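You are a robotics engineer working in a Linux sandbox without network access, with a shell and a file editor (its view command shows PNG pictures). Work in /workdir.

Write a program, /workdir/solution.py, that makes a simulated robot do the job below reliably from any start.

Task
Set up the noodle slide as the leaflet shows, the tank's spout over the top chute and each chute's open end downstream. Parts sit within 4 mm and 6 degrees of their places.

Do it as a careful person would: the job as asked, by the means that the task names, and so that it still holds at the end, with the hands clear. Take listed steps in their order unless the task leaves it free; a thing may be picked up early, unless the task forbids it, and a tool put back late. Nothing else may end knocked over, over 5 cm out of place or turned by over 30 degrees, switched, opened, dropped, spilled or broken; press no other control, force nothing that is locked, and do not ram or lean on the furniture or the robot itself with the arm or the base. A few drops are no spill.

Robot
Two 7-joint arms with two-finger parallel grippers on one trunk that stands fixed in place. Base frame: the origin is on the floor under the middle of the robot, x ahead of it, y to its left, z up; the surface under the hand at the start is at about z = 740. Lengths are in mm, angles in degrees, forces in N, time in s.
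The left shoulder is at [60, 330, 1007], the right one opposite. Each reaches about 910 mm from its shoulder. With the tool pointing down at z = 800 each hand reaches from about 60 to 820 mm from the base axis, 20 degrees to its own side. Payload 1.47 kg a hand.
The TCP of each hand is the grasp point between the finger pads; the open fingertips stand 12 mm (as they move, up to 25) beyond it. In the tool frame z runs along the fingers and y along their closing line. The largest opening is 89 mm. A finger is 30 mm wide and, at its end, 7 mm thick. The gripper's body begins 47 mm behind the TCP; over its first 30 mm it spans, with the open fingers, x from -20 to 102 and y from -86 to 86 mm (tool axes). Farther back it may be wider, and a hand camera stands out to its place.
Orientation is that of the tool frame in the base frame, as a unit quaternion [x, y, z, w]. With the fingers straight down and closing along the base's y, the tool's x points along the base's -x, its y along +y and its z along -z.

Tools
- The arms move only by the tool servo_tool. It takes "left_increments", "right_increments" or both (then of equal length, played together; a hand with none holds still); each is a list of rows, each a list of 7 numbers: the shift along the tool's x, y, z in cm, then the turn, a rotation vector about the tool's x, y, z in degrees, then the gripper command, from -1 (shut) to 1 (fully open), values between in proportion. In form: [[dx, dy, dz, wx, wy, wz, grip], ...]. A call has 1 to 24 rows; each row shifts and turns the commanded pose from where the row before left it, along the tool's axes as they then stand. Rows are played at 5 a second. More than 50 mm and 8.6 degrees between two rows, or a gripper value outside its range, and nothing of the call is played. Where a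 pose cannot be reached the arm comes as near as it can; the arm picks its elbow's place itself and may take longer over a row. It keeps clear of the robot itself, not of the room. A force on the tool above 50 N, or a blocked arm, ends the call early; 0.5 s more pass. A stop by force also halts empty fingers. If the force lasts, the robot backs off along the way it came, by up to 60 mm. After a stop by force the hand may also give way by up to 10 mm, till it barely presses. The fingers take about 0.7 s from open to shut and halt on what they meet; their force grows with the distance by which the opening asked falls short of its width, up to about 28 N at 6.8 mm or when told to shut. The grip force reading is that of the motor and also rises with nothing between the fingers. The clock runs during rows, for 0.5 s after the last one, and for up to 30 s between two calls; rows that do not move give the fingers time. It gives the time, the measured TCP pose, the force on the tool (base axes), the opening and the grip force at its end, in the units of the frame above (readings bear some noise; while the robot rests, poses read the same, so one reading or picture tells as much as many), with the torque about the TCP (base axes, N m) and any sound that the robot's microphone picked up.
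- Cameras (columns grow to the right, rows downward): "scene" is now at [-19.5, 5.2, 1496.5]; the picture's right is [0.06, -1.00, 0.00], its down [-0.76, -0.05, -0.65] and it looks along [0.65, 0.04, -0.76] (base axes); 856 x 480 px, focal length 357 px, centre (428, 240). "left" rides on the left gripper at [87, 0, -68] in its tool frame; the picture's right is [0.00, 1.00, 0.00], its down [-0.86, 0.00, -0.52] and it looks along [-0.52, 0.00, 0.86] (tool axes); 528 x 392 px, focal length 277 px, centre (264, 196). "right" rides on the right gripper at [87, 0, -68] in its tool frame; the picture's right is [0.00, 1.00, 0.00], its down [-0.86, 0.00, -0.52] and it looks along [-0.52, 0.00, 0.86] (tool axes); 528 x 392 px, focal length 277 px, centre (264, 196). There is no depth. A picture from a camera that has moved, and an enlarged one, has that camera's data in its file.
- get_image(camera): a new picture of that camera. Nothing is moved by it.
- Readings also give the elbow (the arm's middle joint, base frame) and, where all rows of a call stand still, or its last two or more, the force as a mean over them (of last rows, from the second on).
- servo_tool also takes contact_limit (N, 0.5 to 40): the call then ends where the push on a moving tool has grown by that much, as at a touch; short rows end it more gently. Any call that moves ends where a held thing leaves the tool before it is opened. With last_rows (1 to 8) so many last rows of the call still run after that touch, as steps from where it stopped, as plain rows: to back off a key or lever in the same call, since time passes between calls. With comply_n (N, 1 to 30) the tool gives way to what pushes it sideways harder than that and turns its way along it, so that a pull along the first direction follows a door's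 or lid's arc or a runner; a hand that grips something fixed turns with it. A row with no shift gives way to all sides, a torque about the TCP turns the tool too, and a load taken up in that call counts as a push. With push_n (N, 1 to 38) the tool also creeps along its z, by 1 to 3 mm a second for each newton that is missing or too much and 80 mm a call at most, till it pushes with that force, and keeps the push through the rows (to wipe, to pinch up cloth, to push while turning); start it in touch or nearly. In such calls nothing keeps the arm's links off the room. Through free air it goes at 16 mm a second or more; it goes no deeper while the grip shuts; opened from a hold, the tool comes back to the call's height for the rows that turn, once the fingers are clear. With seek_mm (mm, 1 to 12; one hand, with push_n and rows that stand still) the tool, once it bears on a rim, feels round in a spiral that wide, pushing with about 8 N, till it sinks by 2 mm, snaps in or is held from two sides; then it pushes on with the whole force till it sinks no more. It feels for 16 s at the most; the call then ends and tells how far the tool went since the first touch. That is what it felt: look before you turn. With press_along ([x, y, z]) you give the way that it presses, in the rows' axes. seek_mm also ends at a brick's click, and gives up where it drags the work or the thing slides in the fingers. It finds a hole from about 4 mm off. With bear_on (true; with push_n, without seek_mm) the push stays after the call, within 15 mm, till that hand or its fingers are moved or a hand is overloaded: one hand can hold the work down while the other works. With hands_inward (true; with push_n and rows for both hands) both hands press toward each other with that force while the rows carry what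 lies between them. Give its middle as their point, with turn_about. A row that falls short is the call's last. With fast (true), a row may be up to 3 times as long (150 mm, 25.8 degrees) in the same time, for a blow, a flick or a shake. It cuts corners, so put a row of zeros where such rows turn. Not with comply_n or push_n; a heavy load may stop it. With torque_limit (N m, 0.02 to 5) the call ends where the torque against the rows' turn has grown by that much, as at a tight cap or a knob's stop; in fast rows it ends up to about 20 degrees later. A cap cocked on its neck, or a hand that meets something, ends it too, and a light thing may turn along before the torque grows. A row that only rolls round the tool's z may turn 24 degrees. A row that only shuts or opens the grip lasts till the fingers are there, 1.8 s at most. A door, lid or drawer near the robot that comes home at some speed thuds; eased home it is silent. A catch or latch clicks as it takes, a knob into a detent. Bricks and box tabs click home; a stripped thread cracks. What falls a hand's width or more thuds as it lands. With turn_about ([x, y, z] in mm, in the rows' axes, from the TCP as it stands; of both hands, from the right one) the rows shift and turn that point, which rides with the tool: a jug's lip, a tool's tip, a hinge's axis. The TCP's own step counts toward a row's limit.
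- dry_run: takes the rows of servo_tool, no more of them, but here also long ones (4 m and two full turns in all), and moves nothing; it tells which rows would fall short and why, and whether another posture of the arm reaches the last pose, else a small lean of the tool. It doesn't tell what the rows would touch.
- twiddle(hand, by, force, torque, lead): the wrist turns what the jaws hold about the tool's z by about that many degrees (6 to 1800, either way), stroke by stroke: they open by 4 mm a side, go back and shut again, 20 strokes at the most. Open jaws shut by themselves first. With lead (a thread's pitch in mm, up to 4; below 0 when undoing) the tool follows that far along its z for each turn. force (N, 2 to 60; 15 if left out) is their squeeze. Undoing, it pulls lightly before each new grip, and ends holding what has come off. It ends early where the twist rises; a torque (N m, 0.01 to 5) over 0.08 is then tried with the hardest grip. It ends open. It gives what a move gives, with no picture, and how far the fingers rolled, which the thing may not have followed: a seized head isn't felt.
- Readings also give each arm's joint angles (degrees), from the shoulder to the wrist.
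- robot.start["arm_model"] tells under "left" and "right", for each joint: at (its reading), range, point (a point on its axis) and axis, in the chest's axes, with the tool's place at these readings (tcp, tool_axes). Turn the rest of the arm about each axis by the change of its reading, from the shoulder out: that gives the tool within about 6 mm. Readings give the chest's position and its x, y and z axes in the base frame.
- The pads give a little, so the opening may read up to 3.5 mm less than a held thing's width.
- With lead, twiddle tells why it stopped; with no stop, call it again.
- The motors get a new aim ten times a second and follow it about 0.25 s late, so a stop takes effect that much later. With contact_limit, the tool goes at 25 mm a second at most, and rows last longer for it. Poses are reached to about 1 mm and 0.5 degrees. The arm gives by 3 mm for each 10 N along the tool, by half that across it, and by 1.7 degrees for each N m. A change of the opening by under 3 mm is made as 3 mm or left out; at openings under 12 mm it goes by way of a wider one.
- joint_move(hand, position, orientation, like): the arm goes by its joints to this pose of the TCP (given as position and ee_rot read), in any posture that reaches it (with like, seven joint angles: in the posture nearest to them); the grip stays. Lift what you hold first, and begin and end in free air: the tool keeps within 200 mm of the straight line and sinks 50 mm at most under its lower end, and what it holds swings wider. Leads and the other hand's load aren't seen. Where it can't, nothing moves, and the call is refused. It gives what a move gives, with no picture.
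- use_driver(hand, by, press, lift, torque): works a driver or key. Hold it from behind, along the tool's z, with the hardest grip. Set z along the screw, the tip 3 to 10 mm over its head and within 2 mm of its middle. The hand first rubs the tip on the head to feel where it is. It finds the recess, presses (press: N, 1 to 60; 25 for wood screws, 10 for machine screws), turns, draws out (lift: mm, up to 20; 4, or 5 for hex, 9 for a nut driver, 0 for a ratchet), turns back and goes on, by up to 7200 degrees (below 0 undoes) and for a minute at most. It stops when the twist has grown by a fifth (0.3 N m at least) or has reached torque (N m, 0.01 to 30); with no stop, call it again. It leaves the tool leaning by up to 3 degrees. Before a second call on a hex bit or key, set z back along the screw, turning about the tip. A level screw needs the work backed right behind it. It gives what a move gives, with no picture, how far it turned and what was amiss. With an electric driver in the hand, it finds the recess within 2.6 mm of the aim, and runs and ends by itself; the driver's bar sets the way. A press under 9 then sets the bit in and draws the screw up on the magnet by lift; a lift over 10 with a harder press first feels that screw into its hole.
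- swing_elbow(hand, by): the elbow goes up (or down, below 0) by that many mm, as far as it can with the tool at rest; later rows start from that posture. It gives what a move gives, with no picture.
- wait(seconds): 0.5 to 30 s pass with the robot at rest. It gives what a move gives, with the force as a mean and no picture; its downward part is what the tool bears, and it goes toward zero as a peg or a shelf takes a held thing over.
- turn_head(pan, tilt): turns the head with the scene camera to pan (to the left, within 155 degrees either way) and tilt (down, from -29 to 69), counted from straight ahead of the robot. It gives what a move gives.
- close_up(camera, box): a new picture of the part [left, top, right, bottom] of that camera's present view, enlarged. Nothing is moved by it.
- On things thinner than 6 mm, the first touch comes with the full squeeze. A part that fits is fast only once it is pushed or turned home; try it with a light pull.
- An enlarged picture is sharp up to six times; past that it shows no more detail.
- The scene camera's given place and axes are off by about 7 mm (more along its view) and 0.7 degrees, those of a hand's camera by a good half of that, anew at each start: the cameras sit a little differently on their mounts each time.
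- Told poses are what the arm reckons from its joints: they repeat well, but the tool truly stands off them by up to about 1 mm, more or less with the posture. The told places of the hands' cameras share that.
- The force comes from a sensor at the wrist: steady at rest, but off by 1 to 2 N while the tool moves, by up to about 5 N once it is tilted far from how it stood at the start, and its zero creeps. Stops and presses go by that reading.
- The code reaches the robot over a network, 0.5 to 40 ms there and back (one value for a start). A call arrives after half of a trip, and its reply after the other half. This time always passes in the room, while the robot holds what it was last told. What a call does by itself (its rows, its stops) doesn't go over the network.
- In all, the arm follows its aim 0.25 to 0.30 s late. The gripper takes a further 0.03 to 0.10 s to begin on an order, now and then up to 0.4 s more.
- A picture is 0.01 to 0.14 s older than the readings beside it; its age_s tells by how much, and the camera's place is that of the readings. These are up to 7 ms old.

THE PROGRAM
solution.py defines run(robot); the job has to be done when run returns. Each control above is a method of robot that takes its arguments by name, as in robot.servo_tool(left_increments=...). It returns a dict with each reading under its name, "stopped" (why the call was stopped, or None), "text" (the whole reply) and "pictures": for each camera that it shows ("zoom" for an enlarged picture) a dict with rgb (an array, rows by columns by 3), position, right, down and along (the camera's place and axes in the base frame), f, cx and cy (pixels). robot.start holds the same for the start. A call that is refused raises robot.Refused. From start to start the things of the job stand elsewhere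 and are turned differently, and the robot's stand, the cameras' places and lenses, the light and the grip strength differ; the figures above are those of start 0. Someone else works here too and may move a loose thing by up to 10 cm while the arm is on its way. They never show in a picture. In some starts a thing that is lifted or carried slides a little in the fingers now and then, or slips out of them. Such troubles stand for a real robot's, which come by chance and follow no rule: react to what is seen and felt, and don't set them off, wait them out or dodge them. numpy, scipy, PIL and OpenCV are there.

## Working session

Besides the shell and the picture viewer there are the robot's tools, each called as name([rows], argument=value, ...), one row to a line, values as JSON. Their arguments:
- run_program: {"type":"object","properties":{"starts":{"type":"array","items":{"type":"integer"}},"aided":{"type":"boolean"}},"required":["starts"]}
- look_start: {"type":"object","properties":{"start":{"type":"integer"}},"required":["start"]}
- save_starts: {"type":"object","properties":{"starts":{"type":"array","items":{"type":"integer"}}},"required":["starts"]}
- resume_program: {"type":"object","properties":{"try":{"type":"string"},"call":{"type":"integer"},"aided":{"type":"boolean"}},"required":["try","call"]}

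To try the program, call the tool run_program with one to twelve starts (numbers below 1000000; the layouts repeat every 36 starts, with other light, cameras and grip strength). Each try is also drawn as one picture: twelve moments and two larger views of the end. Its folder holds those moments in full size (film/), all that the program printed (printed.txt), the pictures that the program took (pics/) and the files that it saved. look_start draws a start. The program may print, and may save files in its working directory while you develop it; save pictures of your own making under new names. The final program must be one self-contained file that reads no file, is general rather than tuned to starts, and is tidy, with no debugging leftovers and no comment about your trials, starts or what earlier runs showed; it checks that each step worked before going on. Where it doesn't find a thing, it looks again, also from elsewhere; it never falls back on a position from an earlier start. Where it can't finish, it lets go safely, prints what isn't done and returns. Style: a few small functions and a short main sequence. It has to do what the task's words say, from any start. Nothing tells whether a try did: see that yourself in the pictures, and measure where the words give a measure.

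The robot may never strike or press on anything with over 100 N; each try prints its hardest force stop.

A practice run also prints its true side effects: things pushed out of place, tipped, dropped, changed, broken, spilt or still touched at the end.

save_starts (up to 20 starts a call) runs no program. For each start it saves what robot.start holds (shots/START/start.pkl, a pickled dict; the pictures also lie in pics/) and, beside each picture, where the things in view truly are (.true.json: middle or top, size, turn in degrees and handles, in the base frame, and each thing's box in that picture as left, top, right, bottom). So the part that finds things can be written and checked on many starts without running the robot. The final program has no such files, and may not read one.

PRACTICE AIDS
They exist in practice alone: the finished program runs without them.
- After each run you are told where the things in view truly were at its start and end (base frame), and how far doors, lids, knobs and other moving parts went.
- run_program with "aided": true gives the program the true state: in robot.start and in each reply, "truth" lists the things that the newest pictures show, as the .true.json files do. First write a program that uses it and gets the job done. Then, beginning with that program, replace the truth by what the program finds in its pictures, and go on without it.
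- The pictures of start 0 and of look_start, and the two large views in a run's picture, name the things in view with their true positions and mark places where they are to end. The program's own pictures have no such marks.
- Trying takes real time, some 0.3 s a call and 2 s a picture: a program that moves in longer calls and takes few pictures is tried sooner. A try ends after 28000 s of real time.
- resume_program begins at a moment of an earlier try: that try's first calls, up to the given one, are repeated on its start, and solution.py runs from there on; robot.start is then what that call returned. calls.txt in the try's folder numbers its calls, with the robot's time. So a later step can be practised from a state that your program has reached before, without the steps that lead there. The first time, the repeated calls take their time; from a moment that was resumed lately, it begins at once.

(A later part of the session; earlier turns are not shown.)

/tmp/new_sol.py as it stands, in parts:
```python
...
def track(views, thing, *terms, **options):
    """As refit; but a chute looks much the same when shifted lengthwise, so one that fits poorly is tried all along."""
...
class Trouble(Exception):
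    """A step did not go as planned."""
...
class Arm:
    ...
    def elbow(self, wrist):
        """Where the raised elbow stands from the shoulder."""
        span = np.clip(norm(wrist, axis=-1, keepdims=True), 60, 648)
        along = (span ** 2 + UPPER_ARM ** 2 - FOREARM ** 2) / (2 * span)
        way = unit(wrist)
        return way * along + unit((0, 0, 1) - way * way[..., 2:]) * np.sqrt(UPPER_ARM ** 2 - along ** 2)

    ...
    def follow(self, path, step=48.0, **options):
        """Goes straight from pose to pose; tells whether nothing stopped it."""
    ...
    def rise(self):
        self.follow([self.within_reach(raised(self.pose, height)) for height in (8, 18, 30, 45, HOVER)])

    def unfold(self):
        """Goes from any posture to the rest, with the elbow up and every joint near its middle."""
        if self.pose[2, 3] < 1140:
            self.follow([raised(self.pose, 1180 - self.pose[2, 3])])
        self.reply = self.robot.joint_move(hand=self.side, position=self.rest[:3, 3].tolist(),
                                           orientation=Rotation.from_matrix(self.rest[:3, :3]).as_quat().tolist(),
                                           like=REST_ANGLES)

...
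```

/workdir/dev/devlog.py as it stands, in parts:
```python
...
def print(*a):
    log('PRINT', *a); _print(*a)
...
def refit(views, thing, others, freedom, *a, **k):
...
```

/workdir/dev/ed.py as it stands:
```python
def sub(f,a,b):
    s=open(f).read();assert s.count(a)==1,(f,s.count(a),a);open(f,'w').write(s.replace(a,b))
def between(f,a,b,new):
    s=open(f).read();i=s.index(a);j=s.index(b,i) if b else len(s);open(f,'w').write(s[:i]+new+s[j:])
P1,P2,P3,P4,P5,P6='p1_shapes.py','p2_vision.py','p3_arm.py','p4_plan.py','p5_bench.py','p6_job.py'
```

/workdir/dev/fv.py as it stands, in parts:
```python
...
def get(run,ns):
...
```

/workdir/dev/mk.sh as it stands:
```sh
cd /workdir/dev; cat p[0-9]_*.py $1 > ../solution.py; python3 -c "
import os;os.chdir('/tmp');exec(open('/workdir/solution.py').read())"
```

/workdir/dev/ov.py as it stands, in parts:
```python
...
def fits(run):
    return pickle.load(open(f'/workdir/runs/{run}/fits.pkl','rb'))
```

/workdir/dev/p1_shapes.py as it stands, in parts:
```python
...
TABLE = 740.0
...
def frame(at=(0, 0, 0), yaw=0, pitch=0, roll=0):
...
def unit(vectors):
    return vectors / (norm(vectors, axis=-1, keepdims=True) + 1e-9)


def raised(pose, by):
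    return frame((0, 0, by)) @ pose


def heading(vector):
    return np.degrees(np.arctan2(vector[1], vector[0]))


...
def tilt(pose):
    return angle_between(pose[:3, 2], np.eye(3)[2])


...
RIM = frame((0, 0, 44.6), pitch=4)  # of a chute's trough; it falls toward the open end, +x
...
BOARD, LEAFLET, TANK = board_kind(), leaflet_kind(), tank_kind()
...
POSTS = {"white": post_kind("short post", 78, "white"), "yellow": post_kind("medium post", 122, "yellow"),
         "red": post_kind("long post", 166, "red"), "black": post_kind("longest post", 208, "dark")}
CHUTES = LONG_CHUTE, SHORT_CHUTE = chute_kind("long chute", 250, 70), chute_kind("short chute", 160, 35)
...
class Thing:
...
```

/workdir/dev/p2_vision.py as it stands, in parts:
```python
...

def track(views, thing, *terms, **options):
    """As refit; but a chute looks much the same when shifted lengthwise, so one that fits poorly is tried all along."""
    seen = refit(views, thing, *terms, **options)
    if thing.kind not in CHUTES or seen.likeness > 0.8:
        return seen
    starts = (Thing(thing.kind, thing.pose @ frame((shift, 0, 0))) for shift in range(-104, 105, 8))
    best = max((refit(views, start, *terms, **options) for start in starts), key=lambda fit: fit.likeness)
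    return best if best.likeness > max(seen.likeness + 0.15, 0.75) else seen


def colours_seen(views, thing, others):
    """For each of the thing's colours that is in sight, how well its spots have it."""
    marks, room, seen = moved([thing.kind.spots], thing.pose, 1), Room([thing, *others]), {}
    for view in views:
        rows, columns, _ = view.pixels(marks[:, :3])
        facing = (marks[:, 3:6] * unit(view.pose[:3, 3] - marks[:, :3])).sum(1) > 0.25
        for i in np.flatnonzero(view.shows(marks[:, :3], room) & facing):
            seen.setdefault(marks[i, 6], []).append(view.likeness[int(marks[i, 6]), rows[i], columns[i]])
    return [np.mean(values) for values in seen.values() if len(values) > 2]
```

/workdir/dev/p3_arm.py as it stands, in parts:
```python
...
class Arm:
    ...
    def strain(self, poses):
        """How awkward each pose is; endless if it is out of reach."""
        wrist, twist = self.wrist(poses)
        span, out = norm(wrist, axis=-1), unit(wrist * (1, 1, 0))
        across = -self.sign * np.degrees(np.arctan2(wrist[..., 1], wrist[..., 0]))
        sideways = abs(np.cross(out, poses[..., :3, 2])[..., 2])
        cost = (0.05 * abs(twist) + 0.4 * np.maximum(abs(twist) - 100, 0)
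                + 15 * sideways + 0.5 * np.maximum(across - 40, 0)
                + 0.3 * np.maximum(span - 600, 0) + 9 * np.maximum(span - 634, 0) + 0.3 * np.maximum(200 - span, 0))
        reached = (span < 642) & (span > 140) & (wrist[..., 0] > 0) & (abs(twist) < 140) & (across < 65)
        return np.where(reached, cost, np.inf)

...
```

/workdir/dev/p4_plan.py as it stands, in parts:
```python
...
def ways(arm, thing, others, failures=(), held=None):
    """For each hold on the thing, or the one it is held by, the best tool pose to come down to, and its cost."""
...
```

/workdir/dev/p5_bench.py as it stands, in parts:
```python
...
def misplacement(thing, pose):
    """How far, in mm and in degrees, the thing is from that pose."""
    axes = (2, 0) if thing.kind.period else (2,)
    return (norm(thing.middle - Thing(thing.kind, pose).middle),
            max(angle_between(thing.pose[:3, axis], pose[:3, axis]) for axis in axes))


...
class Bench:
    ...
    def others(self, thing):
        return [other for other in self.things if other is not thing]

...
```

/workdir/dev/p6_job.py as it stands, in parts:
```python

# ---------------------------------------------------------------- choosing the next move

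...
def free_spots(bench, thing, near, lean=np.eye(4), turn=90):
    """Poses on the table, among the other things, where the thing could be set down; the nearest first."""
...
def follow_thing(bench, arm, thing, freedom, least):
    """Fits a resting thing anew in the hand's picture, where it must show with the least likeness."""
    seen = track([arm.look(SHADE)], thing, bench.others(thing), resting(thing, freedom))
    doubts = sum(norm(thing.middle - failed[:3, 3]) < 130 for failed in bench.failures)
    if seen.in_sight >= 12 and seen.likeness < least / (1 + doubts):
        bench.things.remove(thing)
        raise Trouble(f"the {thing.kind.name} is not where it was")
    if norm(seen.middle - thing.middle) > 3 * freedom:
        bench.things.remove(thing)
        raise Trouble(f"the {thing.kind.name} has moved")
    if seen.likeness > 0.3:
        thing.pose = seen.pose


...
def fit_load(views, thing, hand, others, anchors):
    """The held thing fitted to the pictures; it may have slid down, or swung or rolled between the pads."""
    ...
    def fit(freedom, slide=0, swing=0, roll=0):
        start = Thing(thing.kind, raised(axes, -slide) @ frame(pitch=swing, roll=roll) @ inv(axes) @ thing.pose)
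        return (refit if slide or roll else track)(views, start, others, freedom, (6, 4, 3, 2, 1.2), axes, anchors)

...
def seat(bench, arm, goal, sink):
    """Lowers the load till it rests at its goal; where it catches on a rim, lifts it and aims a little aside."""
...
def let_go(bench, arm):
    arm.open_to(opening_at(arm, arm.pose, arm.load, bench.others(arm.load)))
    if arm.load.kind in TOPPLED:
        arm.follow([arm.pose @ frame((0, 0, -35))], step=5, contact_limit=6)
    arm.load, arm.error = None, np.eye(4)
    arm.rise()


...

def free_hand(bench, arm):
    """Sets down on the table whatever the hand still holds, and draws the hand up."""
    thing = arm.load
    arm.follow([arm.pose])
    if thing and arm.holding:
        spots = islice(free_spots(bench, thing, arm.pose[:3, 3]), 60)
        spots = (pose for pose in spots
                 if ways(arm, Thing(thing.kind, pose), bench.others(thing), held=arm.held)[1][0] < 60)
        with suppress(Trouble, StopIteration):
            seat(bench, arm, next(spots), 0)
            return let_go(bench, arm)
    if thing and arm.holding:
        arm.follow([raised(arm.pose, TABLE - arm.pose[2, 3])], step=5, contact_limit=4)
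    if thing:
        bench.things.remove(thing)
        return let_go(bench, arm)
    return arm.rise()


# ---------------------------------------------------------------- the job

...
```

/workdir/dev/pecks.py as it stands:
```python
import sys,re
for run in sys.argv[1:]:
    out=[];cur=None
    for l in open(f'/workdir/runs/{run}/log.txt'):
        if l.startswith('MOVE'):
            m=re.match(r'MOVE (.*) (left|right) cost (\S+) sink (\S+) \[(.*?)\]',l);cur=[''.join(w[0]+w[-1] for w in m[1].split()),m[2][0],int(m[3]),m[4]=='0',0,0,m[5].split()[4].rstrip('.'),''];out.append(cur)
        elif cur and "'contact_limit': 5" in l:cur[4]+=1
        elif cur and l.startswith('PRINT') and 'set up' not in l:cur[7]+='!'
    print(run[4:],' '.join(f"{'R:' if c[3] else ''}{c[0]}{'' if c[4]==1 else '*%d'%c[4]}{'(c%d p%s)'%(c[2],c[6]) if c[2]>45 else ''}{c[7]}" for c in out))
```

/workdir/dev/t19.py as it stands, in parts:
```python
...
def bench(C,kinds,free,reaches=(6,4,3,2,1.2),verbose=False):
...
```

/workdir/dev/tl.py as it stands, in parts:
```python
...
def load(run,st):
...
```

```bash
cd /workdir/dev; rm -rf bak27; mkdir bak27; cp p?_*.py bak27/; cat t46.py; cat ed.py; cat tl.py | head -50
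```

```text
"held chutes: fit from the logged start and from mis-rolled ones"
from fv import *
out=[]
for run in ['022_start26','022_start28','019_start21','019_start76','019_start79','019_start73','016_start16','016_start36']:
    F=pickle.load(open(f'/workdir/runs/{run}/fits.pkl','rb'))
    first={}
    for i,f in enumerate(F):
        if 'chute' in f['kind'] and f['who']=='measure_load':first.setdefault(f['call'],i)
    for f,vs,t0,t,oth in get(run,list(first.values())):
        hand=vs[0].told@inv(frame((87,0,-68))@np.block([[np.c_[(0,1,0),(-.854,0,-.52),(-.52,0,.854)],np.zeros((3,1))],[np.array([[0,0,0,1]])]]))
        tr=min((x for x in vs[1].truth if 'chute' in x['name']),key=lambda x:norm(np.array(x['centre'])-t.middle))
        an=[o for o in oth if o.kind is BOARD or (o.kind in POSTS.values() and norm(o.middle-t.middle)<160 and 743<o.pose[2,3]<750)]
        ax=frame(hand[:3,3]-t0.pose[:3,3])@t0.pose
        rs=[fit_load(vs,Thing(t0.kind,ax@frame(roll=r)@inv(ax)@t0.pose),hand,oth,an) for r in (0,-8,8)]
        spread=max(norm((r.pose-rs[0].pose)[:2,3]) for r in rs)
        out.append((abs(tilt(rs[0].pose)-tr['tilt']),max(abs(tilt(r.pose)-tr['tilt']) for r in rs),spread,rs[0].likeness,t.pose[2,3]>800))
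        if out[-1][1]>3:print(run,f['call'],'true tilt',tr['tilt'],[round(float(tilt(r.pose)),1) for r in rs],[round(float(r.likeness),2) for r in rs],'z%.0f'%t.pose[2,3])
o=np.array(out)
for name,m in(('over seat',o[:,4]>0),('at pick-up',o[:,4]==0)):
    print(name,m.sum(),'tilt err',np.percentile(o[m,0],[50,90,100]).round(1),'misrolled',np.percentile(o[m,1],[50,90,100]).round(1),'foot spread',np.percentile(o[m,2],[50,90,100]).round(1),'likeness',np.percentile(o[m,3],[0,10,50]).round(2))
def sub(f,a,b):
    s=open(f).read();assert s.count(a)==1,(f,s.count(a),a);open(f,'w').write(s.replace(a,b))
def between(f,a,b,new):
    s=open(f).read();i=s.index(a);j=s.index(b,i) if b else len(s);open(f,'w').write(s[:i]+new+s[j:])
P1,P2,P3,P4,P5,P6='p1_shapes.py','p2_vision.py','p3_arm.py','p4_plan.py','p5_bench.py','p6_job.py'
"test helpers"
import pickle,json,glob,time,sys
import numpy as np,cv2
np.set_printoptions(precision=2,suppress=True,linewidth=170)
from mont import mont
for f in sorted(glob.glob('/workdir/dev/p[0-9]_*.py')):exec(compile(open(f).read(),f,'exec'),globals())
NAMES={'noodle slide board':BOARD,'short bamboo post':POSTS['white'],'medium bamboo post':POSTS['yellow'],'long bamboo post':POSTS['red'],'longest bamboo post':POSTS['black'],'long bamboo chute':LONG_CHUTE,'short bamboo chute':SHORT_CHUTE,'catch pail':PAIL,'woven strainer':STRAINER,'dipping cup':CUP,'bamboo water tank':TANK,'tank lid':LID}
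def true_things(tr):
    out=[]
    for t in tr:
        if t['name'] not in NAMES:continue
        k=NAMES[t['name']];T=frame([*t['centre'][:2],t['foot_top_z'][0]],t['yaw'])
        if k is TANK:T=T@frame((-17.5,0,0))
        out.append(Thing(k,T))
    return out
def start_truth(st):
    th={}
    for c in ['scene','left','right']:
        for t in json.load(open(f'/workdir/shots/{st}/pics/000_{c}.true.json'))['things']:th[(t['name'],tuple(t['centre']))]=t
    return true_things(th.values())
def load(run,st):
    L=pickle.load(open(f'/workdir/runs/{run}/log.pkl','rb'));S=pickle.load(open(f'/workdir/shots/{st}/start.pkl','rb'))
    cams={n:Camera(n) for n in('scene','left','right')}
    for n,c in cams.items():c.balance(S['pictures'][n])
    V=[];last=S
    for n,k,r in L:
        if 'left_position' in r:last=r
        if n in('get_image','close_up'):
            v=View(list(r['pictures'].values())[0],cams[k['camera']]);v.reply=last;V.append(v)
    return V,cams
def draw(v,things,others=(),k=1):
    im=cv2.resize(v.rgb.clip(0,255).astype(np.uint8),None,fx=k,fy=k,interpolation=cv2.INTER_CUBIC)
    for t in things:
        for m in matches_for([v],t,[o for o in list(things)+list(others) if o is not t]):
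            for p in v.project(apply(t.pose,m.edges[:,:3])):cv2.circle(im,tuple((((p+.5)*k-.5)*16).astype(int).tolist()),18,(255,0,255),-1,cv2.LINE_AA,4)
    return im

class FakeRobot:
    def __init__(s,start):s.start=start
def load2(run,lo=0,hi=99999):
    L=pickle.load(open(f'/workdir/runs/{run}/log.pkl','rb'));S=L[0][2]
    arms={n:Arm(FakeRobot(S),n) for n in('left','right')};sc=Camera('scene',(0.7, 0.7, 0.5, 0, 0, 0.1));sc.balance(S['pictures']['scene'])
    V=[];last=S
    for i,(n,k,r) in enumerate(L):
        if 'left_position' in r:last=r
        if n in('get_image','close_up') and lo<=i<=hi:
            for a in arms.values():a.reply=last
            c=k['camera'];pic=list(r['pictures'].values())[0]
            if c=='scene':v=View(pic,sc,np.vstack([a.shadow() for a in arms.values()]))
            else:a=arms[c];v=View(pic,a.camera,a.balls(a.pose[None],a.opening)[0])
```

```bash
cd /workdir/dev; cat > e.py <<'E'
from ed import *
between(P2,'def track(','def colours_seen','''def track(views, thing, *terms, **options):
    """As refit; but a chute looks much the same moved lengthwise or end for end, so a poor fit tries those too."""
    seen = refit(views, thing, *terms, **options)
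    if thing.kind not in CHUTES or seen.likeness > 0.8:
        return seen
    starts = (Thing(thing.kind, thing.pose @ frame((shift, 0, 0)) @ RIM @ frame(yaw=yaw) @ inv(RIM))
              for shift, yaw in product(range(-104, 105, 8), (0, 180)))
    best = max((refit(views, start, *terms, **options) for start in starts), key=lambda fit: fit.likeness)
    return best if best.likeness > max(seen.likeness + 0.15, 0.75) else seen


''')
sub(P3,'''        cost = (0.05 * abs(twist) + 0.4 * np.maximum(abs(twist) - 100, 0)
''','''        bend = np.degrees(np.arccos((unit(wrist - self.elbow(wrist)) * poses[..., :3, 2]).sum(-1)))
        cost = (0.05 * abs(twist) + 0.4 * np.maximum(abs(twist) - 100, 0) + 1.5 * np.maximum(22 - bend, 0)
''')
sub(P6,'''    if norm(seen.middle - thing.middle) > 3 * freedom:
        bench.things.remove(thing)
''','''    shift, turn = misplacement(seen, thing.pose)
    if shift > 3 * freedom or turn > 45:
        bench.things.remove(thing)
''')
between(P6,'def free_hand(','# ------------------------------------------------'+'---------------- the job','''def set_aside(bench, arm):
    """Stands the load on a free spot of the table."""
    thing = arm.load
    if arm.awkward:
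        arm.unfold()
    for pose in islice(free_spots(bench, thing, thing.middle, turn=45), 240):
        if ways(arm, Thing(thing.kind, pose), bench.others(thing), held=arm.held)[1][0] < 60:
            return seat(bench, arm, pose, 0)
    raise Trouble(f"there is no spot for the {thing.kind.name}")


def free_hand(bench, arm):
    """Sets down whatever the hand still holds, and draws the hand up."""
    arm.follow([arm.pose])
    if not arm.load:
        return arm.rise()
    if arm.holding:
        with suppress(Trouble, bench.robot.Refused):
            set_aside(bench, arm)
            return let_go(bench, arm)
    if arm.holding:
        arm.follow([raised(arm.pose, TABLE - arm.pose[2, 3])], step=5, contact_limit=4)
    bench.things.remove(arm.load)
    return let_go(bench, arm)


''')
E
python3 e.py; cat > t47.py <<'E'
"held chutes: does the flip search find the flipped one, and no others?"
from fv import *
for run in sys.argv[1:]:
    F=pickle.load(open(f'/workdir/runs/{run}/fits.pkl','rb'))
    first={}
    for i,f in enumerate(F):
        if f['kind'] in('long chute','short chute') and f['who']=='measure_load' and f['likeness']<.8:first.setdefault(f['call'],i)
    for f,vs,t0,t,oth in get(run,list(first.values())):
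        hand=vs[0].told@inv(frame((87,0,-68))@np.block([[np.c_[(0,1,0),(-.854,0,-.52),(-.52,0,.854)],np.zeros((3,1))],[np.array([[0,0,0,1]])]]))
        tr=min((x for x in vs[1].truth if 'chute' in x['name']),key=lambda x:norm(np.array(x['centre'])-t.middle))
        an=[o for o in oth if o.kind is BOARD or (o.kind in POSTS.values() and norm(o.middle-t.middle)<160 and 743<o.pose[2,3]<750)]
        c=time.time();r=fit_load(vs,t0,hand,oth,an)
        print(run,f['call'],f['kind'],'was %.2f now %.2f'%(f['likeness'],r.likeness),'yaw %.0f true %.0f'%(heading(r.pose[:3,0]),tr['yaw']),'tilt %.1f true %d'%(tilt(r.pose),tr['tilt']),'%.0fs'%(time.time()-c),flush=True)
E
(python3 t47.py 027_start44 027_start43 027_start47 022_start26 019_start21 > o1.txt 2>&1 &) ; python3 t47.py 027_start37 027_start38 027_start40 022_start28 019_start76 019_start79 019_start73 > o2.txt 2>&1; sleep 20; cat o1.txt o2.txt
```

```text
027_start44 714 short chute was 0.75 now 0.75 yaw 12 true 12 tilt 0.5 true 0 2s
027_start44 721 short chute was 0.73 now 0.73 yaw 179 true 179 tilt 0.2 true 1 6s
027_start44 725 short chute was 0.76 now 0.76 yaw 179 true 179 tilt 0.2 true 1 6s
027_start44 750 long chute was 0.67 now 0.67 yaw -171 true -171 tilt 0.7 true 0 2s
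027_start44 821 long chute was 0.68 now 0.68 yaw -9 true 170 tilt 12.5 true 21 5s
027_start44 827 long chute was 0.65 now 0.88 yaw 89 true 88 tilt 8.0 true 8 5s
027_start44 832 long chute was 0.66 now 0.86 yaw 89 true 89 tilt 6.9 true 7 5s
027_start44 839 long chute was 0.64 now 0.87 yaw 89 true 89 tilt 8.1 true 8 5s
027_start44 862 long chute was 0.63 now 0.89 yaw 88 true 88 tilt 0.7 true 0 4s
027_start44 868 long chute was 0.62 now 0.89 yaw 89 true 88 tilt 7.9 true 8 5s
027_start44 875 long chute was 0.61 now 0.88 yaw 89 true 88 tilt 8.1 true 8 5s
027_start43 538 long chute was 0.58 now 0.89 yaw -108 true -108 tilt 0.5 true 1 5s
027_start43 571 long chute was 0.59 now 0.80 yaw -107 true -107 tilt 6.6 true 7 7s
027_start37 492 long chute was 0.75 now 0.75 yaw -147 true -147 tilt 3.5 true 3 4s
027_start37 498 long chute was 0.75 now 0.91 yaw 92 true 92 tilt 1.4 true 2 8s
027_start40 471 long chute was 0.80 now 0.80 yaw -3 true -3 tilt 0.4 true 0 8s
022_start28 545 short chute was 0.79 now 0.79 yaw 30 true 31 tilt 0.7 true 0 1s
019_start76 467 short chute was 0.75 now 0.78 yaw 180 true 180 tilt 0.4 true 0 1s
019_start76 507 long chute was 0.79 now 0.79 yaw 177 true 177 tilt 0.7 true 1 4s
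019_start79 469 long chute was 0.79 now 0.78 yaw -108 true -108 tilt 1.1 true 1 7s
019_start73 475 short chute was 0.75 now 0.77 yaw -178 true -178 tilt 0.8 true 0 7s
019_start73 479 short chute was 0.77 now 0.78 yaw -178 true -178 tilt 0.7 true 1 7s
```

```bash
cd /workdir/dev; (python3 t33.py 0 > o1.txt 2>&1 &) ; python3 t33.py 1 > o2.txt 2>&1; sleep 15; cat o1.txt o2.txt | sort -n | sed -E "s/\| [0-9]+s.*//" | cut -c1-220
```

```text
-179 tilt 0.8 true 0 10s
0 [579.  82.]  pl sr cp cp stpt mmpt mmpt lgpt lgpt stpt R:ltpt ltpt lgce stce lgce tk R:ld(49 p0) ld 
1 [556.   9.]  pl sr cp cp stpt ltpt mmpt mmpt lgpt lgpt stpt(45 p24) lgce stce lgce R:tk(60 p25) tk ld(62 p11) 
2 [578.  47.]  pl sr cp cp stpt stpt mmpt mmpt lgpt lgpt R:ltpt(50 p12) ltpt lgce stce lgce tk R:ld(89 p0) ld(58 p11) 
3 [530. 125.]  pl sr cp cp stpt stpt mmpt mmpt lgpt lgpt R:ltpt ltpt lgce stce lgce tk R:ld(45 p0) ld 
4 [531.  95.]  pl sr cp cp stpt ltpt mmpt mmpt lgpt lgpt stpt lgce stce lgce tk ld(71 p24) 
5 [560. 146.]  pl sr cp cp stpt mmpt mmpt lgpt stpt lgpt R:ltpt ltpt lgce stce lgce tk ld(55 p0) 
6 [521.  40.]  pl sr cp cp stpt ltpt mmpt mmpt lgpt lgpt stpt lgce stce lgce tk R:ld(49 p0) ld 
7 [510. 146.]  pl sr cp cp ltpt stpt lgpt stpt mmpt lgpt mmpt lgce stce lgce tk ld 
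8 [464.  30.]  pl sr cp cp stpt ltpt mmpt mmpt lgpt lgpt stpt lgce stce lgce tk ld 
9 [665. 134.]  pl sr cp cp mmpt mmpt lgpt(56 p25) stpt R:ltpt ltpt R:lgpt lgpt stpt(48 p24) lgce stce lgce tk ld(63 p24) 
10 [432. 237.]  pl sr cp cp stpt stpt ltpt mmpt mmpt lgpt lgpt lgce stce(41 p0 o61) lgce tk ld 
11 [592.  -6.]  pl sr cp cp stpt ltpt mmpt mmpt stpt lgpt lgpt lgce stce lgce tk ld(80 p37) 
12 [564.  60.]  pl sr cp cp stpt stpt ltpt mmpt mmpt lgpt lgpt lgce stce R:lgce(58 p0) lgce tk ld 
13 [520.  41.]  pl sr cp cp stpt ltpt mmpt mmpt lgpt lgpt stpt lgce stce lgce tk R:ld(49 p0) ld 
14 [530.  59.]  pl sr cp cp stpt ltpt mmpt mmpt lgpt lgpt stpt lgce stce lgce tk R:ld(48 p0) ld 
15 [566.  64.]  pl sr cp cp stpt mmpt mmpt lgpt lgpt stpt(45 p24) R:ltpt ltpt lgce stce lgce tk R:ld(53 p0) ld 
16 [479.  81.]  pl sr cp cp stpt ltpt mmpt mmpt lgpt lgpt stpt lgce(55 p0 o50) stce lgce tk ld 
17 [614. 160.]  pl sr cp cp stpt mmpt mmpt lgpt lgpt stpt(45 p24) R:ltpt ltpt lgce stce lgce tk R:ld(85 p0) ld(54 p11) 
18 [595. 153.]  pl sr cp cp ltpt lgpt lgpt mmpt mmpt stpt(51 p24) R:stpt stpt lgce stce lgce tk ld 
019_start21 530 short chute was 0.80 now 0.80 yaw -178 true -178 tilt 0.6 true 1 11s
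19 [582. 176.]  pl sr cp cp stpt mmpt mmpt lgpt lgpt R:ltpt ltpt R:stpt(93 p37) stpt lgce stce lgce tk ld(64 p11) 
21 [591.  80.]  pl sr cp cp stpt mmpt mmpt stpt lgpt lgpt R:ltpt ltpt lgce stce lgce tk ld(84 p37) 
24 [519.  91.]  R:tdlgce(58 p5) R:tdlgce R:tdlgce R:tdlgce R:tdlgce R:tdlgce R:tdlgce R:tdlgce R:tdlgce R:tdlgce R:tdlgce R:tdlgce R:tdlgce R:tdlgce R:tdlgce R:tdlgce R:tdlgce R:tdlgce R:tdlgce R:tdlgce R:tdlgce R:tdlgce
26 [576. 174.]  pl sr cp cp stpt mmpt mmpt lgpt stpt(47 p24) R:ltpt ltpt R:lgpt lgpt lgce stce lgce(93 p-14) tk ld(48 p0) 
28 [531. 111.]  pl sr cp cp ltpt stpt lgpt mmpt mmpt lgpt stpt lgce stce(125 p24 o50) lgce tk ld 
```

```bash
cd /workdir; sh dev/mk.sh devlog.py; python3 -c "import ast;ast.parse(open('solution.py').read())"; grep -c DROP solution.py
```

```text
0
```

run_program(starts=[44,56,58,59,61,63,65,48], aided=true)

```text
start 44: the program ran to its end; ended at 737 s after 620 calls; force stops 0; side effects: none; picture: runs/028_start44/film.png
truly, at the start (base frame, mm): noodle slide board middle [463.0, 30.0, 754.0], turned -91.0 degrees; short bamboo post middle [493.0, -238.0, 784.0], turned -45.0 degrees; short bamboo post middle [666.0, -116.0, 784.0], turned 84.0 degrees; medium bamboo post middle [544.0, -315.0, 812.0], turned -90.0 degrees; medium bamboo post middle [544.0, -365.0, 812.0], turned -90.0 degrees; long bamboo post middle [596.0, -240.0, 834.0], turned -90.0 degrees; long bamboo post middle [596.0, -290.0, 834.0], turned -90.0 degrees; longest bamboo post middle [596.0, -340.0, 855.0], turned -90.0 degrees; long bamboo chute middle [492.0, 297.0, 766.0], turned 177.0 degrees; short bamboo chute middle [414.0, 548.0, 765.0], turned 41.0 degrees; long bamboo chute middle [412.0,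 394.0, 766.0], turned -171.0 degrees; catch pail middle [766.0, -292.0, 762.0], turned -101.0 degrees; woven strainer middle [407.0, -382.0, 760.0], turned 66.0 degrees; dipping cup middle [289.0, -58.0, 765.0], turned 139.0 degrees; dipping cup middle [276.0, -334.0, 765.0], turned 91.0 degrees; bamboo water tank middle [602.0, 472.0, 775.0], turned -179.0 degrees
truly, at the end (base frame, mm): noodle slide board middle [463.0, 30.0, 754.0], turned -91.0 degrees; short bamboo post middle [398.0, -79.0, 790.0], turned -47.0 degrees; short bamboo post middle [402.0, 61.0, 790.0], turned 22.0 degrees; medium bamboo post middle [443.0, -105.0, 812.0], turned -61.0 degrees; medium bamboo post middle [513.0, -106.0, 812.0], turned -2.0 degrees; long bamboo post middle [527.0, 89.0, 834.0], turned -106.0 degrees; long bamboo post middle [523.0, -51.0, 834.0], turned -61.0 degrees; longest bamboo post middle [529.0, 178.0, 855.0], turned -47.0 degrees; long bamboo chute middle [400.0, -9.0, 850.0], turned 89.0 degrees; short bamboo chute middle [479.0, -105.0, 894.0], turned 179.0 degrees; long bamboo chute middle [524.0, 19.0, 938.0], turned -91.0 degrees; catch pail middle [419.0, 149.0, 786.0], turned -101.0 degrees; woven strainer middle [419.0, 150.0, 803.0], turned 124.0 degrees; dipping cup middle [466.0, 48.0, 789.0], turned 167.0 degrees; dipping cup middle [464.0, -25.0, 789.0], turned 149.0 degrees; bamboo water tank middle [528.0, 161.0, 989.0], turned -92.0 degrees
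The noodle slide is set up.

start 56: the program ran to its end; ended at 769 s after 615 calls; force stops 0; side effects: none; picture: runs/028_start56/film.png
truly, at the start (base frame, mm): noodle slide board middle [473.0, 29.0, 754.0], turned -87.0 degrees; short bamboo post middle [649.0, -123.0, 784.0], turned 116.0 degrees; short bamboo post middle [689.0, -192.0, 784.0], turned 66.0 degrees; medium bamboo post middle [546.0, -342.0, 812.0], turned -91.0 degrees; medium bamboo post middle [545.0, -392.0, 812.0], turned -91.0 degrees; long bamboo post middle [600.0, -268.0, 834.0], turned -91.0 degrees; long bamboo post middle [599.0, -318.0, 834.0], turned -91.0 degrees; longest bamboo post middle [597.0, -368.0, 855.0], turned -91.0 degrees; long bamboo chute middle [410.0, 292.0, 766.0], turned 172.0 degrees; short bamboo chute middle [384.0, 540.0, 765.0], turned 113.0 degrees; long bamboo chute middle [399.0, 384.0, 766.0], turned -174.0 degrees; catch pail middle [797.0, -182.0, 762.0], turned -50.0 degrees; woven strainer middle [523.0, -506.0, 760.0], turned -106.0 degrees; dipping cup middle [462.0, -245.0, 765.0], turned -48.0 degrees; dipping cup middle [306.0, -36.0, 765.0], turned -86.0 degrees; bamboo water tank middle [549.0, 515.0, 775.0], turned 15.0 degrees
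truly, at the end (base frame, mm): noodle slide board middle [473.0, 29.0, 754.0], turned -87.0 degrees; short bamboo post middle [409.0, 57.0, 790.0], turned -137.0 degrees; short bamboo post middle [416.0, -84.0, 790.0], turned 86.0 degrees; medium bamboo post middle [462.0, -106.0, 812.0], turned -59.0 degrees; medium bamboo post middle [531.0, -103.0, 812.0], turned 1.0 degrees; long bamboo post middle [532.0, 92.0, 834.0], turned -103.0 degrees; long bamboo post middle [539.0, -48.0, 834.0], turned -65.0 degrees; longest bamboo post middle [528.0, 182.0, 855.0], turned -44.0 degrees; long bamboo chute middle [412.0, -14.0, 850.0], turned 92.0 degrees; short bamboo chute middle [497.0, -104.0, 894.0], turned -178.0 degrees; long bamboo chute middle [535.0, 22.0, 938.0], turned -88.0 degrees; catch pail middle [421.0, 145.0, 786.0], turned 12.0 degrees; woven strainer middle [421.0, 146.0, 803.0], turned 3.0 degrees; dipping cup middle [475.0, 48.0, 789.0], turned 14.0 degrees; dipping cup middle [478.0, -26.0, 789.0], turned -69.0 degrees; bamboo water tank middle [528.0, 165.0, 989.0], turned -88.0 degrees
The noodle slide is set up.

start 58: the program ran to its end; ended at 814 s after 659 calls; force stops 0; side effects: none; picture: runs/028_start58/film.png
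truly, at the start (base frame, mm): noodle slide board middle [560.0, 131.0, 754.0], turned -88.0 degrees; short bamboo post middle [740.0, -9.0, 784.0], turned -87.0 degrees; short bamboo post middle [749.0, 95.0, 784.0], turned 154.0 degrees; medium bamboo post middle [665.0, -246.0, 812.0], turned -103.0 degrees; medium bamboo post middle [654.0, -295.0, 812.0], turned -103.0 degrees; long bamboo post middle [733.0, -184.0, 834.0], turned -103.0 degrees; long bamboo post middle [721.0, -233.0, 834.0], turned -103.0 degrees; longest bamboo post middle [710.0, -282.0, 855.0], turned -103.0 degrees; long bamboo chute middle [729.0, 272.0, 766.0], turned 95.0 degrees; short bamboo chute middle [538.0, 596.0, 765.0], turned -72.0 degrees; long bamboo chute middle [531.0, 405.0, 766.0], turned -167.0 degrees; catch pail middle [544.0, -153.0, 762.0], turned -94.0 degrees; woven strainer middle [533.0, -280.0, 760.0], turned -177.0 degrees; dipping cup middle [419.0, -122.0, 765.0], turned 67.0 degrees; dipping cup middle [408.0, -394.0, 765.0], turned 98.0 degrees; bamboo water tank middle [754.0, 516.0, 775.0], turned -132.0 degrees
truly, at the end (base frame, mm): noodle slide board middle [560.0, 131.0, 754.0], turned -88.0 degrees; short bamboo post middle [496.0, 158.0, 790.0], turned -70.0 degrees; short bamboo post middle [503.0, 18.0, 790.0], turned 127.0 degrees; medium bamboo post middle [549.0, -4.0, 812.0], turned -86.0 degrees; medium bamboo post middle [619.0, -2.0, 812.0], turned -130.0 degrees; long bamboo post middle [625.0, 53.0, 834.0], turned -115.0 degrees; long bamboo post middle [620.0, 194.0, 834.0], turned 19.0 degrees; longest bamboo post middle [616.0, 283.0, 855.0], turned -11.0 degrees; long bamboo chute middle [622.0, 123.0, 938.0], turned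 -88.0 degrees; short bamboo chute middle [584.0, -2.0, 894.0], turned -178.0 degrees; long bamboo chute middle [499.0, 88.0, 850.0], turned 93.0 degrees; catch pail middle [507.0, 246.0, 786.0], turned -76.0 degrees; woven strainer middle [507.0, 246.0, 803.0], turned -130.0 degrees; dipping cup middle [565.0, 75.0, 789.0], turned 70.0 degrees; dipping cup middle [561.0, 150.0, 789.0], turned -170.0 degrees; bamboo water tank middle [616.0, 265.0, 989.0], turned -88.0 degrees
The noodle slide is set up.

start 59: the program ran to its end; ended at 966 s after 746 calls; force stops 0; side effects: none; picture: runs/028_start59/film.png
truly, at the start (base frame, mm): noodle slide board middle [581.0, 123.0, 754.0], turned -91.0 degrees; short bamboo post middle [898.0, -77.0, 784.0], turned -124.0 degrees; short bamboo post middle [737.0, 66.0, 784.0], turned 50.0 degrees; medium bamboo post middle [689.0, -213.0, 812.0], turned -94.0 degrees; medium bamboo post middle [686.0, -263.0, 812.0], turned -94.0 degrees; long bamboo post middle [747.0, -142.0, 834.0], turned -94.0 degrees; long bamboo post middle [743.0, -192.0, 834.0], turned -94.0 degrees; longest bamboo post middle [739.0, -242.0, 855.0], turned -94.0 degrees; long bamboo chute middle [644.0, 360.0, 766.0], turned 177.0 degrees; short bamboo chute middle [684.0, 637.0, 765.0], turned 47.0 degrees; long bamboo chute middle [716.0, 481.0, 766.0], turned 177.0 degrees; catch pail middle [582.0, -148.0, 762.0], turned -88.0 degrees; woven strainer middle [585.0, -274.0, 760.0], turned -90.0 degrees; dipping cup middle [475.0, -153.0, 765.0], turned -158.0 degrees; dipping cup middle [472.0, -269.0, 765.0], turned 77.0 degrees; bamboo water tank middle [445.0, 410.0, 775.0], turned -135.0 degrees
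truly, at the end (base frame, mm): noodle slide board middle [581.0, 123.0, 754.0], turned -91.0 degrees; short bamboo post middle [519.0, 154.0, 790.0], turned -124.0 degrees; short bamboo post middle [516.0, 14.0, 790.0], turned 34.0 degrees; medium bamboo post middle [561.0, -12.0, 812.0], turned -111.0 degrees; medium bamboo post middle [631.0, -12.0, 812.0], turned -140.0 degrees; long bamboo post middle [642.0, 43.0, 834.0], turned -125.0 degrees; long bamboo post middle [644.0, 182.0, 834.0], turned 10.0 degrees; longest bamboo post middle [646.0, 273.0, 855.0], turned -5.0 degrees; long bamboo chute middle [642.0, 112.0, 938.0], turned -91.0 degrees; short bamboo chute middle [597.0, -12.0, 894.0], turned 179.0 degrees; long bamboo chute middle [518.0, 84.0, 850.0], turned 89.0 degrees; catch pail middle [535.0, 242.0, 786.0], turned -118.0 degrees; woven strainer middle [536.0, 242.0, 803.0], turned -31.0 degrees; dipping cup middle [583.0, 141.0, 789.0], turned -126.0 degrees; dipping cup middle [583.0, 68.0, 789.0], turned 120.0 degrees; bamboo water tank middle [646.0, 255.0, 989.0], turned -91.0 degrees
the medium post is not where it was
The noodle slide is set up.

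start 61: the program ran to its end; ended at 815 s after 633 calls; force stops 0; side effects: none; picture: runs/028_start61/film.png
truly, at the start (base frame, mm): noodle slide board middle [533.0, 127.0, 754.0], turned -91.0 degrees; short bamboo post middle [692.0, 119.0, 784.0], turned 106.0 degrees; short bamboo post middle [828.0, -144.0, 784.0], turned 86.0 degrees; medium bamboo post middle [604.0, -242.0, 812.0], turned -94.0 degrees; medium bamboo post middle [600.0, -292.0, 812.0], turned -94.0 degrees; long bamboo post middle [661.0, -171.0, 834.0], turned -94.0 degrees; long bamboo post middle [658.0, -221.0, 834.0], turned -94.0 degrees; longest bamboo post middle [654.0, -271.0, 855.0], turned -94.0 degrees; long bamboo chute middle [530.0, 383.0, 766.0], turned 0.0 degrees; short bamboo chute middle [420.0, 639.0, 765.0], turned 26.0 degrees; long bamboo chute middle [478.0, 464.0, 766.0], turned 172.0 degrees; catch pail middle [484.0, -138.0, 762.0], turned -99.0 degrees; woven strainer middle [483.0, -305.0, 760.0], turned -86.0 degrees; dipping cup middle [374.0, 55.0, 765.0], turned -86.0 degrees; dipping cup middle [374.0, -166.0, 765.0], turned 109.0 degrees; bamboo water tank middle [691.0, 540.0, 775.0], turned -171.0 degrees
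truly, at the end (base frame, mm): noodle slide board middle [533.0, 127.0, 754.0], turned -91.0 degrees; short bamboo post middle [470.0, 19.0, 790.0], turned 121.0 degrees; short bamboo post middle [472.0, 158.0, 790.0], turned 145.0 degrees; medium bamboo post middle [514.0, -7.0, 812.0], turned -80.0 degrees; medium bamboo post middle [584.0, -8.0, 812.0], turned -140.0 degrees; long bamboo post middle [594.0, 47.0, 834.0], turned -125.0 degrees; long bamboo post middle [596.0, 187.0, 834.0], turned 25.0 degrees; longest bamboo post middle [597.0, 276.0, 855.0], turned -6.0 degrees; long bamboo chute middle [595.0, 116.0, 938.0], turned -91.0 degrees; short bamboo chute middle [550.0, -8.0, 894.0], turned 179.0 degrees; long bamboo chute middle [470.0, 88.0, 850.0], turned 89.0 degrees; catch pail middle [486.0, 246.0, 786.0], turned -55.0 degrees; woven strainer middle [487.0, 245.0, 803.0], turned -42.0 degrees; dipping cup middle [537.0, 145.0, 789.0], turned -71.0 degrees; dipping cup middle [535.0, 72.0, 789.0], turned 137.0 degrees; bamboo water tank middle [597.0, 259.0, 989.0], turned -91.0 degrees
The noodle slide is set up.

start 63: the program ran to its end; ended at 853 s after 679 calls; force stops 0; side effects: none; picture: runs/028_start63/film.png
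truly, at the start (base frame, mm): noodle slide board middle [525.0, 197.0, 754.0], turned 101.0 degrees; short bamboo post middle [740.0, 248.0, 784.0], turned 127.0 degrees; short bamboo post middle [713.0, 181.0, 784.0], turned -154.0 degrees; medium bamboo post middle [667.0, -162.0, 812.0], turned -116.0 degrees; medium bamboo post middle [645.0, -207.0, 812.0], turned -116.0 degrees; long bamboo post middle [747.0, -117.0, 834.0], turned -116.0 degrees; long bamboo post middle [725.0, -162.0, 834.0], turned -116.0 degrees; longest bamboo post middle [703.0, -207.0, 855.0], turned -116.0 degrees; long bamboo chute middle [612.0, 451.0, 766.0], turned 178.0 degrees; short bamboo chute middle [472.0, 712.0, 765.0], turned -124.0 degrees; long bamboo chute middle [550.0, 525.0, 766.0], turned 177.0 degrees; catch pail middle [533.0, -92.0, 762.0], turned -91.0 degrees; woven strainer middle [535.0, -224.0, 760.0], turned -90.0 degrees; dipping cup middle [438.0, -71.0, 765.0], turned -90.0 degrees; dipping cup middle [403.0, -178.0, 765.0], turned 21.0 degrees; bamboo water tank middle [716.0, 629.0, 775.0], turned -115.0 degrees
truly, at the end (base frame, mm): noodle slide board middle [525.0, 197.0, 754.0], turned 101.0 degrees; short bamboo post middle [592.0, 179.0, 790.0], turned -178.0 degrees; short bamboo post middle [565.0, 317.0, 790.0], turned -143.0 degrees; medium bamboo post middle [515.0, 333.0, 812.0], turned -60.0 degrees; medium bamboo post middle [447.0, 319.0, 812.0], turned -109.0 degrees; long bamboo post middle [448.0, 264.0, 834.0], turned -74.0 degrees; long bamboo post middle [476.0, 126.0, 834.0], turned -105.0 degrees; longest bamboo post middle [494.0, 37.0, 855.0], turned -89.0 degrees; long bamboo chute middle [462.0, 195.0, 938.0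], turned 101.0 degrees; short bamboo chute middle [481.0, 326.0, 894.0], turned 12.0 degrees; long bamboo chute middle [578.0, 248.0, 850.0], turned -79.0 degrees; catch pail middle [595.0, 91.0, 786.0], turned -65.0 degrees; woven strainer middle [595.0, 92.0, 803.0], turned -48.0 degrees; dipping cup middle [527.0, 179.0, 789.0], turned -49.0 degrees; dipping cup middle [513.0, 251.0, 789.0], turned 31.0 degrees; bamboo water tank middle [489.0, 55.0, 989.0], turned 103.0 degrees
stopped in row 7 (left hand): the force on the tool changed by as much as was asked; the commanded pose now lies on the row's line, as far along as the tool got
The noodle slide is set up.

start 65: the program ran to its end; ended at 759 s after 616 calls; force stops 0; side effects: none; picture: runs/028_start65/film.png
truly, at the start (base frame, mm): noodle slide board middle [577.0, 54.0, 754.0], turned 94.0 degrees; short bamboo post middle [520.0, -492.0, 784.0], turned 73.0 degrees; short bamboo post middle [434.0, -499.0, 784.0], turned 26.0 degrees; medium bamboo post middle [638.0, -326.0, 812.0], turned -90.0 degrees; medium bamboo post middle [637.0, -376.0, 812.0], turned -90.0 degrees; long bamboo post middle [690.0, -252.0, 834.0], turned -90.0 degrees; long bamboo post middle [690.0, -302.0, 834.0], turned -90.0 degrees; longest bamboo post middle [690.0, -352.0, 855.0], turned -90.0 degrees; long bamboo chute middle [383.0, 139.0, 766.0], turned -102.0 degrees; short bamboo chute middle [411.0, 501.0, 765.0], turned 99.0 degrees; long bamboo chute middle [535.0, 350.0, 766.0], turned -174.0 degrees; catch pail middle [529.0, -247.0, 762.0], turned -87.0 degrees; woven strainer middle [494.0, -385.0, 760.0], turned -92.0 degrees; dipping cup middle [384.0, -106.0,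 765.0], turned 179.0 degrees; dipping cup middle [365.0, -257.0, 765.0], turned -103.0 degrees; bamboo water tank middle [634.0, 487.0, 775.0], turned 19.0 degrees
truly, at the end (base frame, mm): noodle slide board middle [577.0, 54.0, 754.0], turned 94.0 degrees; short bamboo post middle [641.0, 29.0, 790.0], turned 105.0 degrees; medium bamboo post middle [513.0, 185.0, 812.0], turned -101.0 degrees; medium bamboo post middle [584.0, 190.0, 812.0], turned -11.0 degrees; long bamboo post middle [519.0, -11.0, 834.0], turned -116.0 degrees; long bamboo post middle [509.0, 129.0, 834.0], turned -41.0 degrees; longest bamboo post middle [526.0, -99.0, 855.0], turned -56.0 degrees; long bamboo chute middle [635.0, 98.0, 850.0], turned -85.0 degrees; short bamboo chute middle [549.0, 188.0, 894.0], turned 4.0 degrees; long bamboo chute middle [514.0, 60.0, 938.0], turned 94.0 degrees; catch pail middle [633.0, -60.0, 786.0], turned -67.0 degrees; woven strainer middle [634.0, -59.0, 803.0], turned -58.0 degrees; dipping cup middle [571.0, 111.0, 789.0], turned -147.0 degrees; dipping cup middle [577.0, 38.0, 789.0], turned -39.0 degrees; bamboo water tank middle [524.0, -82.0, 989.0], turned 94.0 degrees; tank lid middle [526.0, -100.0, 1031.0], turned 128.0 degrees
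The noodle slide is set up.

start 48: the program ran to its end; ended at 970 s after 749 calls; force stops 0; side effects: none; picture: runs/028_start48/film.png
truly, at the start (base frame, mm): noodle slide board middle [563.0, 59.0, 754.0], turned 4.0 degrees; short bamboo post middle [669.0, -149.0, 784.0], turned 97.0 degrees; short bamboo post middle [578.0, -132.0, 784.0], turned 21.0 degrees; medium bamboo post middle [722.0, -313.0, 812.0], turned -94.0 degrees; medium bamboo post middle [719.0, -363.0, 812.0], turned -94.0 degrees; long bamboo post middle [779.0, -241.0, 834.0], turned -94.0 degrees; long bamboo post middle [775.0, -291.0, 834.0], turned -94.0 degrees; longest bamboo post middle [772.0, -341.0, 855.0], turned -94.0 degrees; long bamboo chute middle [560.0, 295.0, 766.0], turned 180.0 degrees; short bamboo chute middle [588.0, 569.0, 765.0], turned -23.0 degrees; long bamboo chute middle [551.0, 394.0, 766.0], turned 172.0 degrees; catch pail middle [559.0, -261.0, 762.0], turned -93.0 degrees; woven strainer middle [559.0, -409.0, 760.0], turned 93.0 degrees; dipping cup middle [463.0, -129.0, 765.0], turned -20.0 degrees; dipping cup middle [418.0, -244.0, 765.0], turned -174.0 degrees; bamboo water tank middle [665.0, 229.0, 775.0], turned 178.0 degrees
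truly, at the end (base frame, mm): noodle slide board middle [563.0, 60.0, 754.0], turned 4.0 degrees; short bamboo post middle [538.0, -4.0, 790.0], turned 10.0 degrees; medium bamboo post middle [699.0, 53.0, 812.0], turned -59.0 degrees; medium bamboo post middle [694.0, 123.0, 812.0], turned -119.0 degrees; long bamboo post middle [638.0, 128.0, 834.0], turned -59.0 degrees; long bamboo post middle [498.0, 116.0, 834.0], turned -104.0 degrees; longest bamboo post middle [408.0, 110.0, 855.0], turned -45.0 degrees; long bamboo chute middle [608.0, 2.0, 850.0], turned -176.0 degrees; short bamboo chute middle [696.0, 88.0, 894.0], turned -86.0 degrees; long bamboo chute middle [569.0, 123.0, 938.0], turned 5.0 degrees; catch pail middle [449.0, 3.0, 786.0], turned -27.0 degrees; woven strainer middle [450.0, 2.0, 803.0], turned 38.0 degrees; dipping cup middle [620.0, 65.0, 789.0], turned -1.0 degrees; dipping cup middle [546.0, 61.0, 789.0], turned -156.0 degrees; bamboo water tank middle [426.0, 112.0, 989.0], turned 5.0 degrees; tank lid middle [409.0, 111.0, 1031.0], turned -172.0 degrees
the pail is not where it was
The noodle slide is set up.
```

```bash
cd /workdir/dev; for r in 59 63 48; do grep -n "PRINT" ../runs/028_start$r/log.txt | cut -c1-120; done; python3 pecks.py 028_start44 028_start56 028_start58 028_start59 028_start61 028_start63 028_start65 028_start48 2>&1 | cut -c1-220
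```

```text
379:PRINT the medium post is not where it was
1093:PRINT The noodle slide is set up.
69:PRINT stopped in row 7 (left hand): the force on the tool changed by as much as was asked; the commanded pose now lie
1001:PRINT The noodle slide is set up.
58:PRINT the pail is not where it was
1134:PRINT The noodle slide is set up.
start44 pl sr cp cp stpt ltpt mmpt mmpt lgpt lgpt stpt lgce stce lgce tk ld
start56 pl sr cp cp stpt ltpt mmpt mmpt lgpt lgpt stpt lgce stce lgce tk R:ld(c52 p-0) ld
start58 pl sr cp cp stpt mmpt mmpt lgpt lgpt stpt*2(c47 p25) R:ltpt ltpt lgce stce lgce tk ld
start59 pl sr cp cp stpt mmpt mmpt*0! mmpt lgpt lgpt(c51 p25) R:ltpt ltpt stpt(c146 p70) lgce R:stce(c55 p12) stce lgce tk R:ld(c54 p-0) ld
start61 pl sr cp cp stpt mmpt mmpt lgpt lgpt stpt R:ltpt ltpt lgce stce lgce tk ld
start63 pl*0! pl sr cp cp stpt ltpt lgpt mmpt mmpt lgpt stpt lgce R:stce stce lgce tk ld
start65 pl sr cp cp ltpt stpt lgpt mmpt lgpt mmpt stpt lgce stce lgce tk ld
start48 pl*0! pl sr cp cp stpt stpt ltpt mmpt mmpt lgpt lgpt lgce lgce*5 stce R:lgce(c71 p12) lgce tk ld
```

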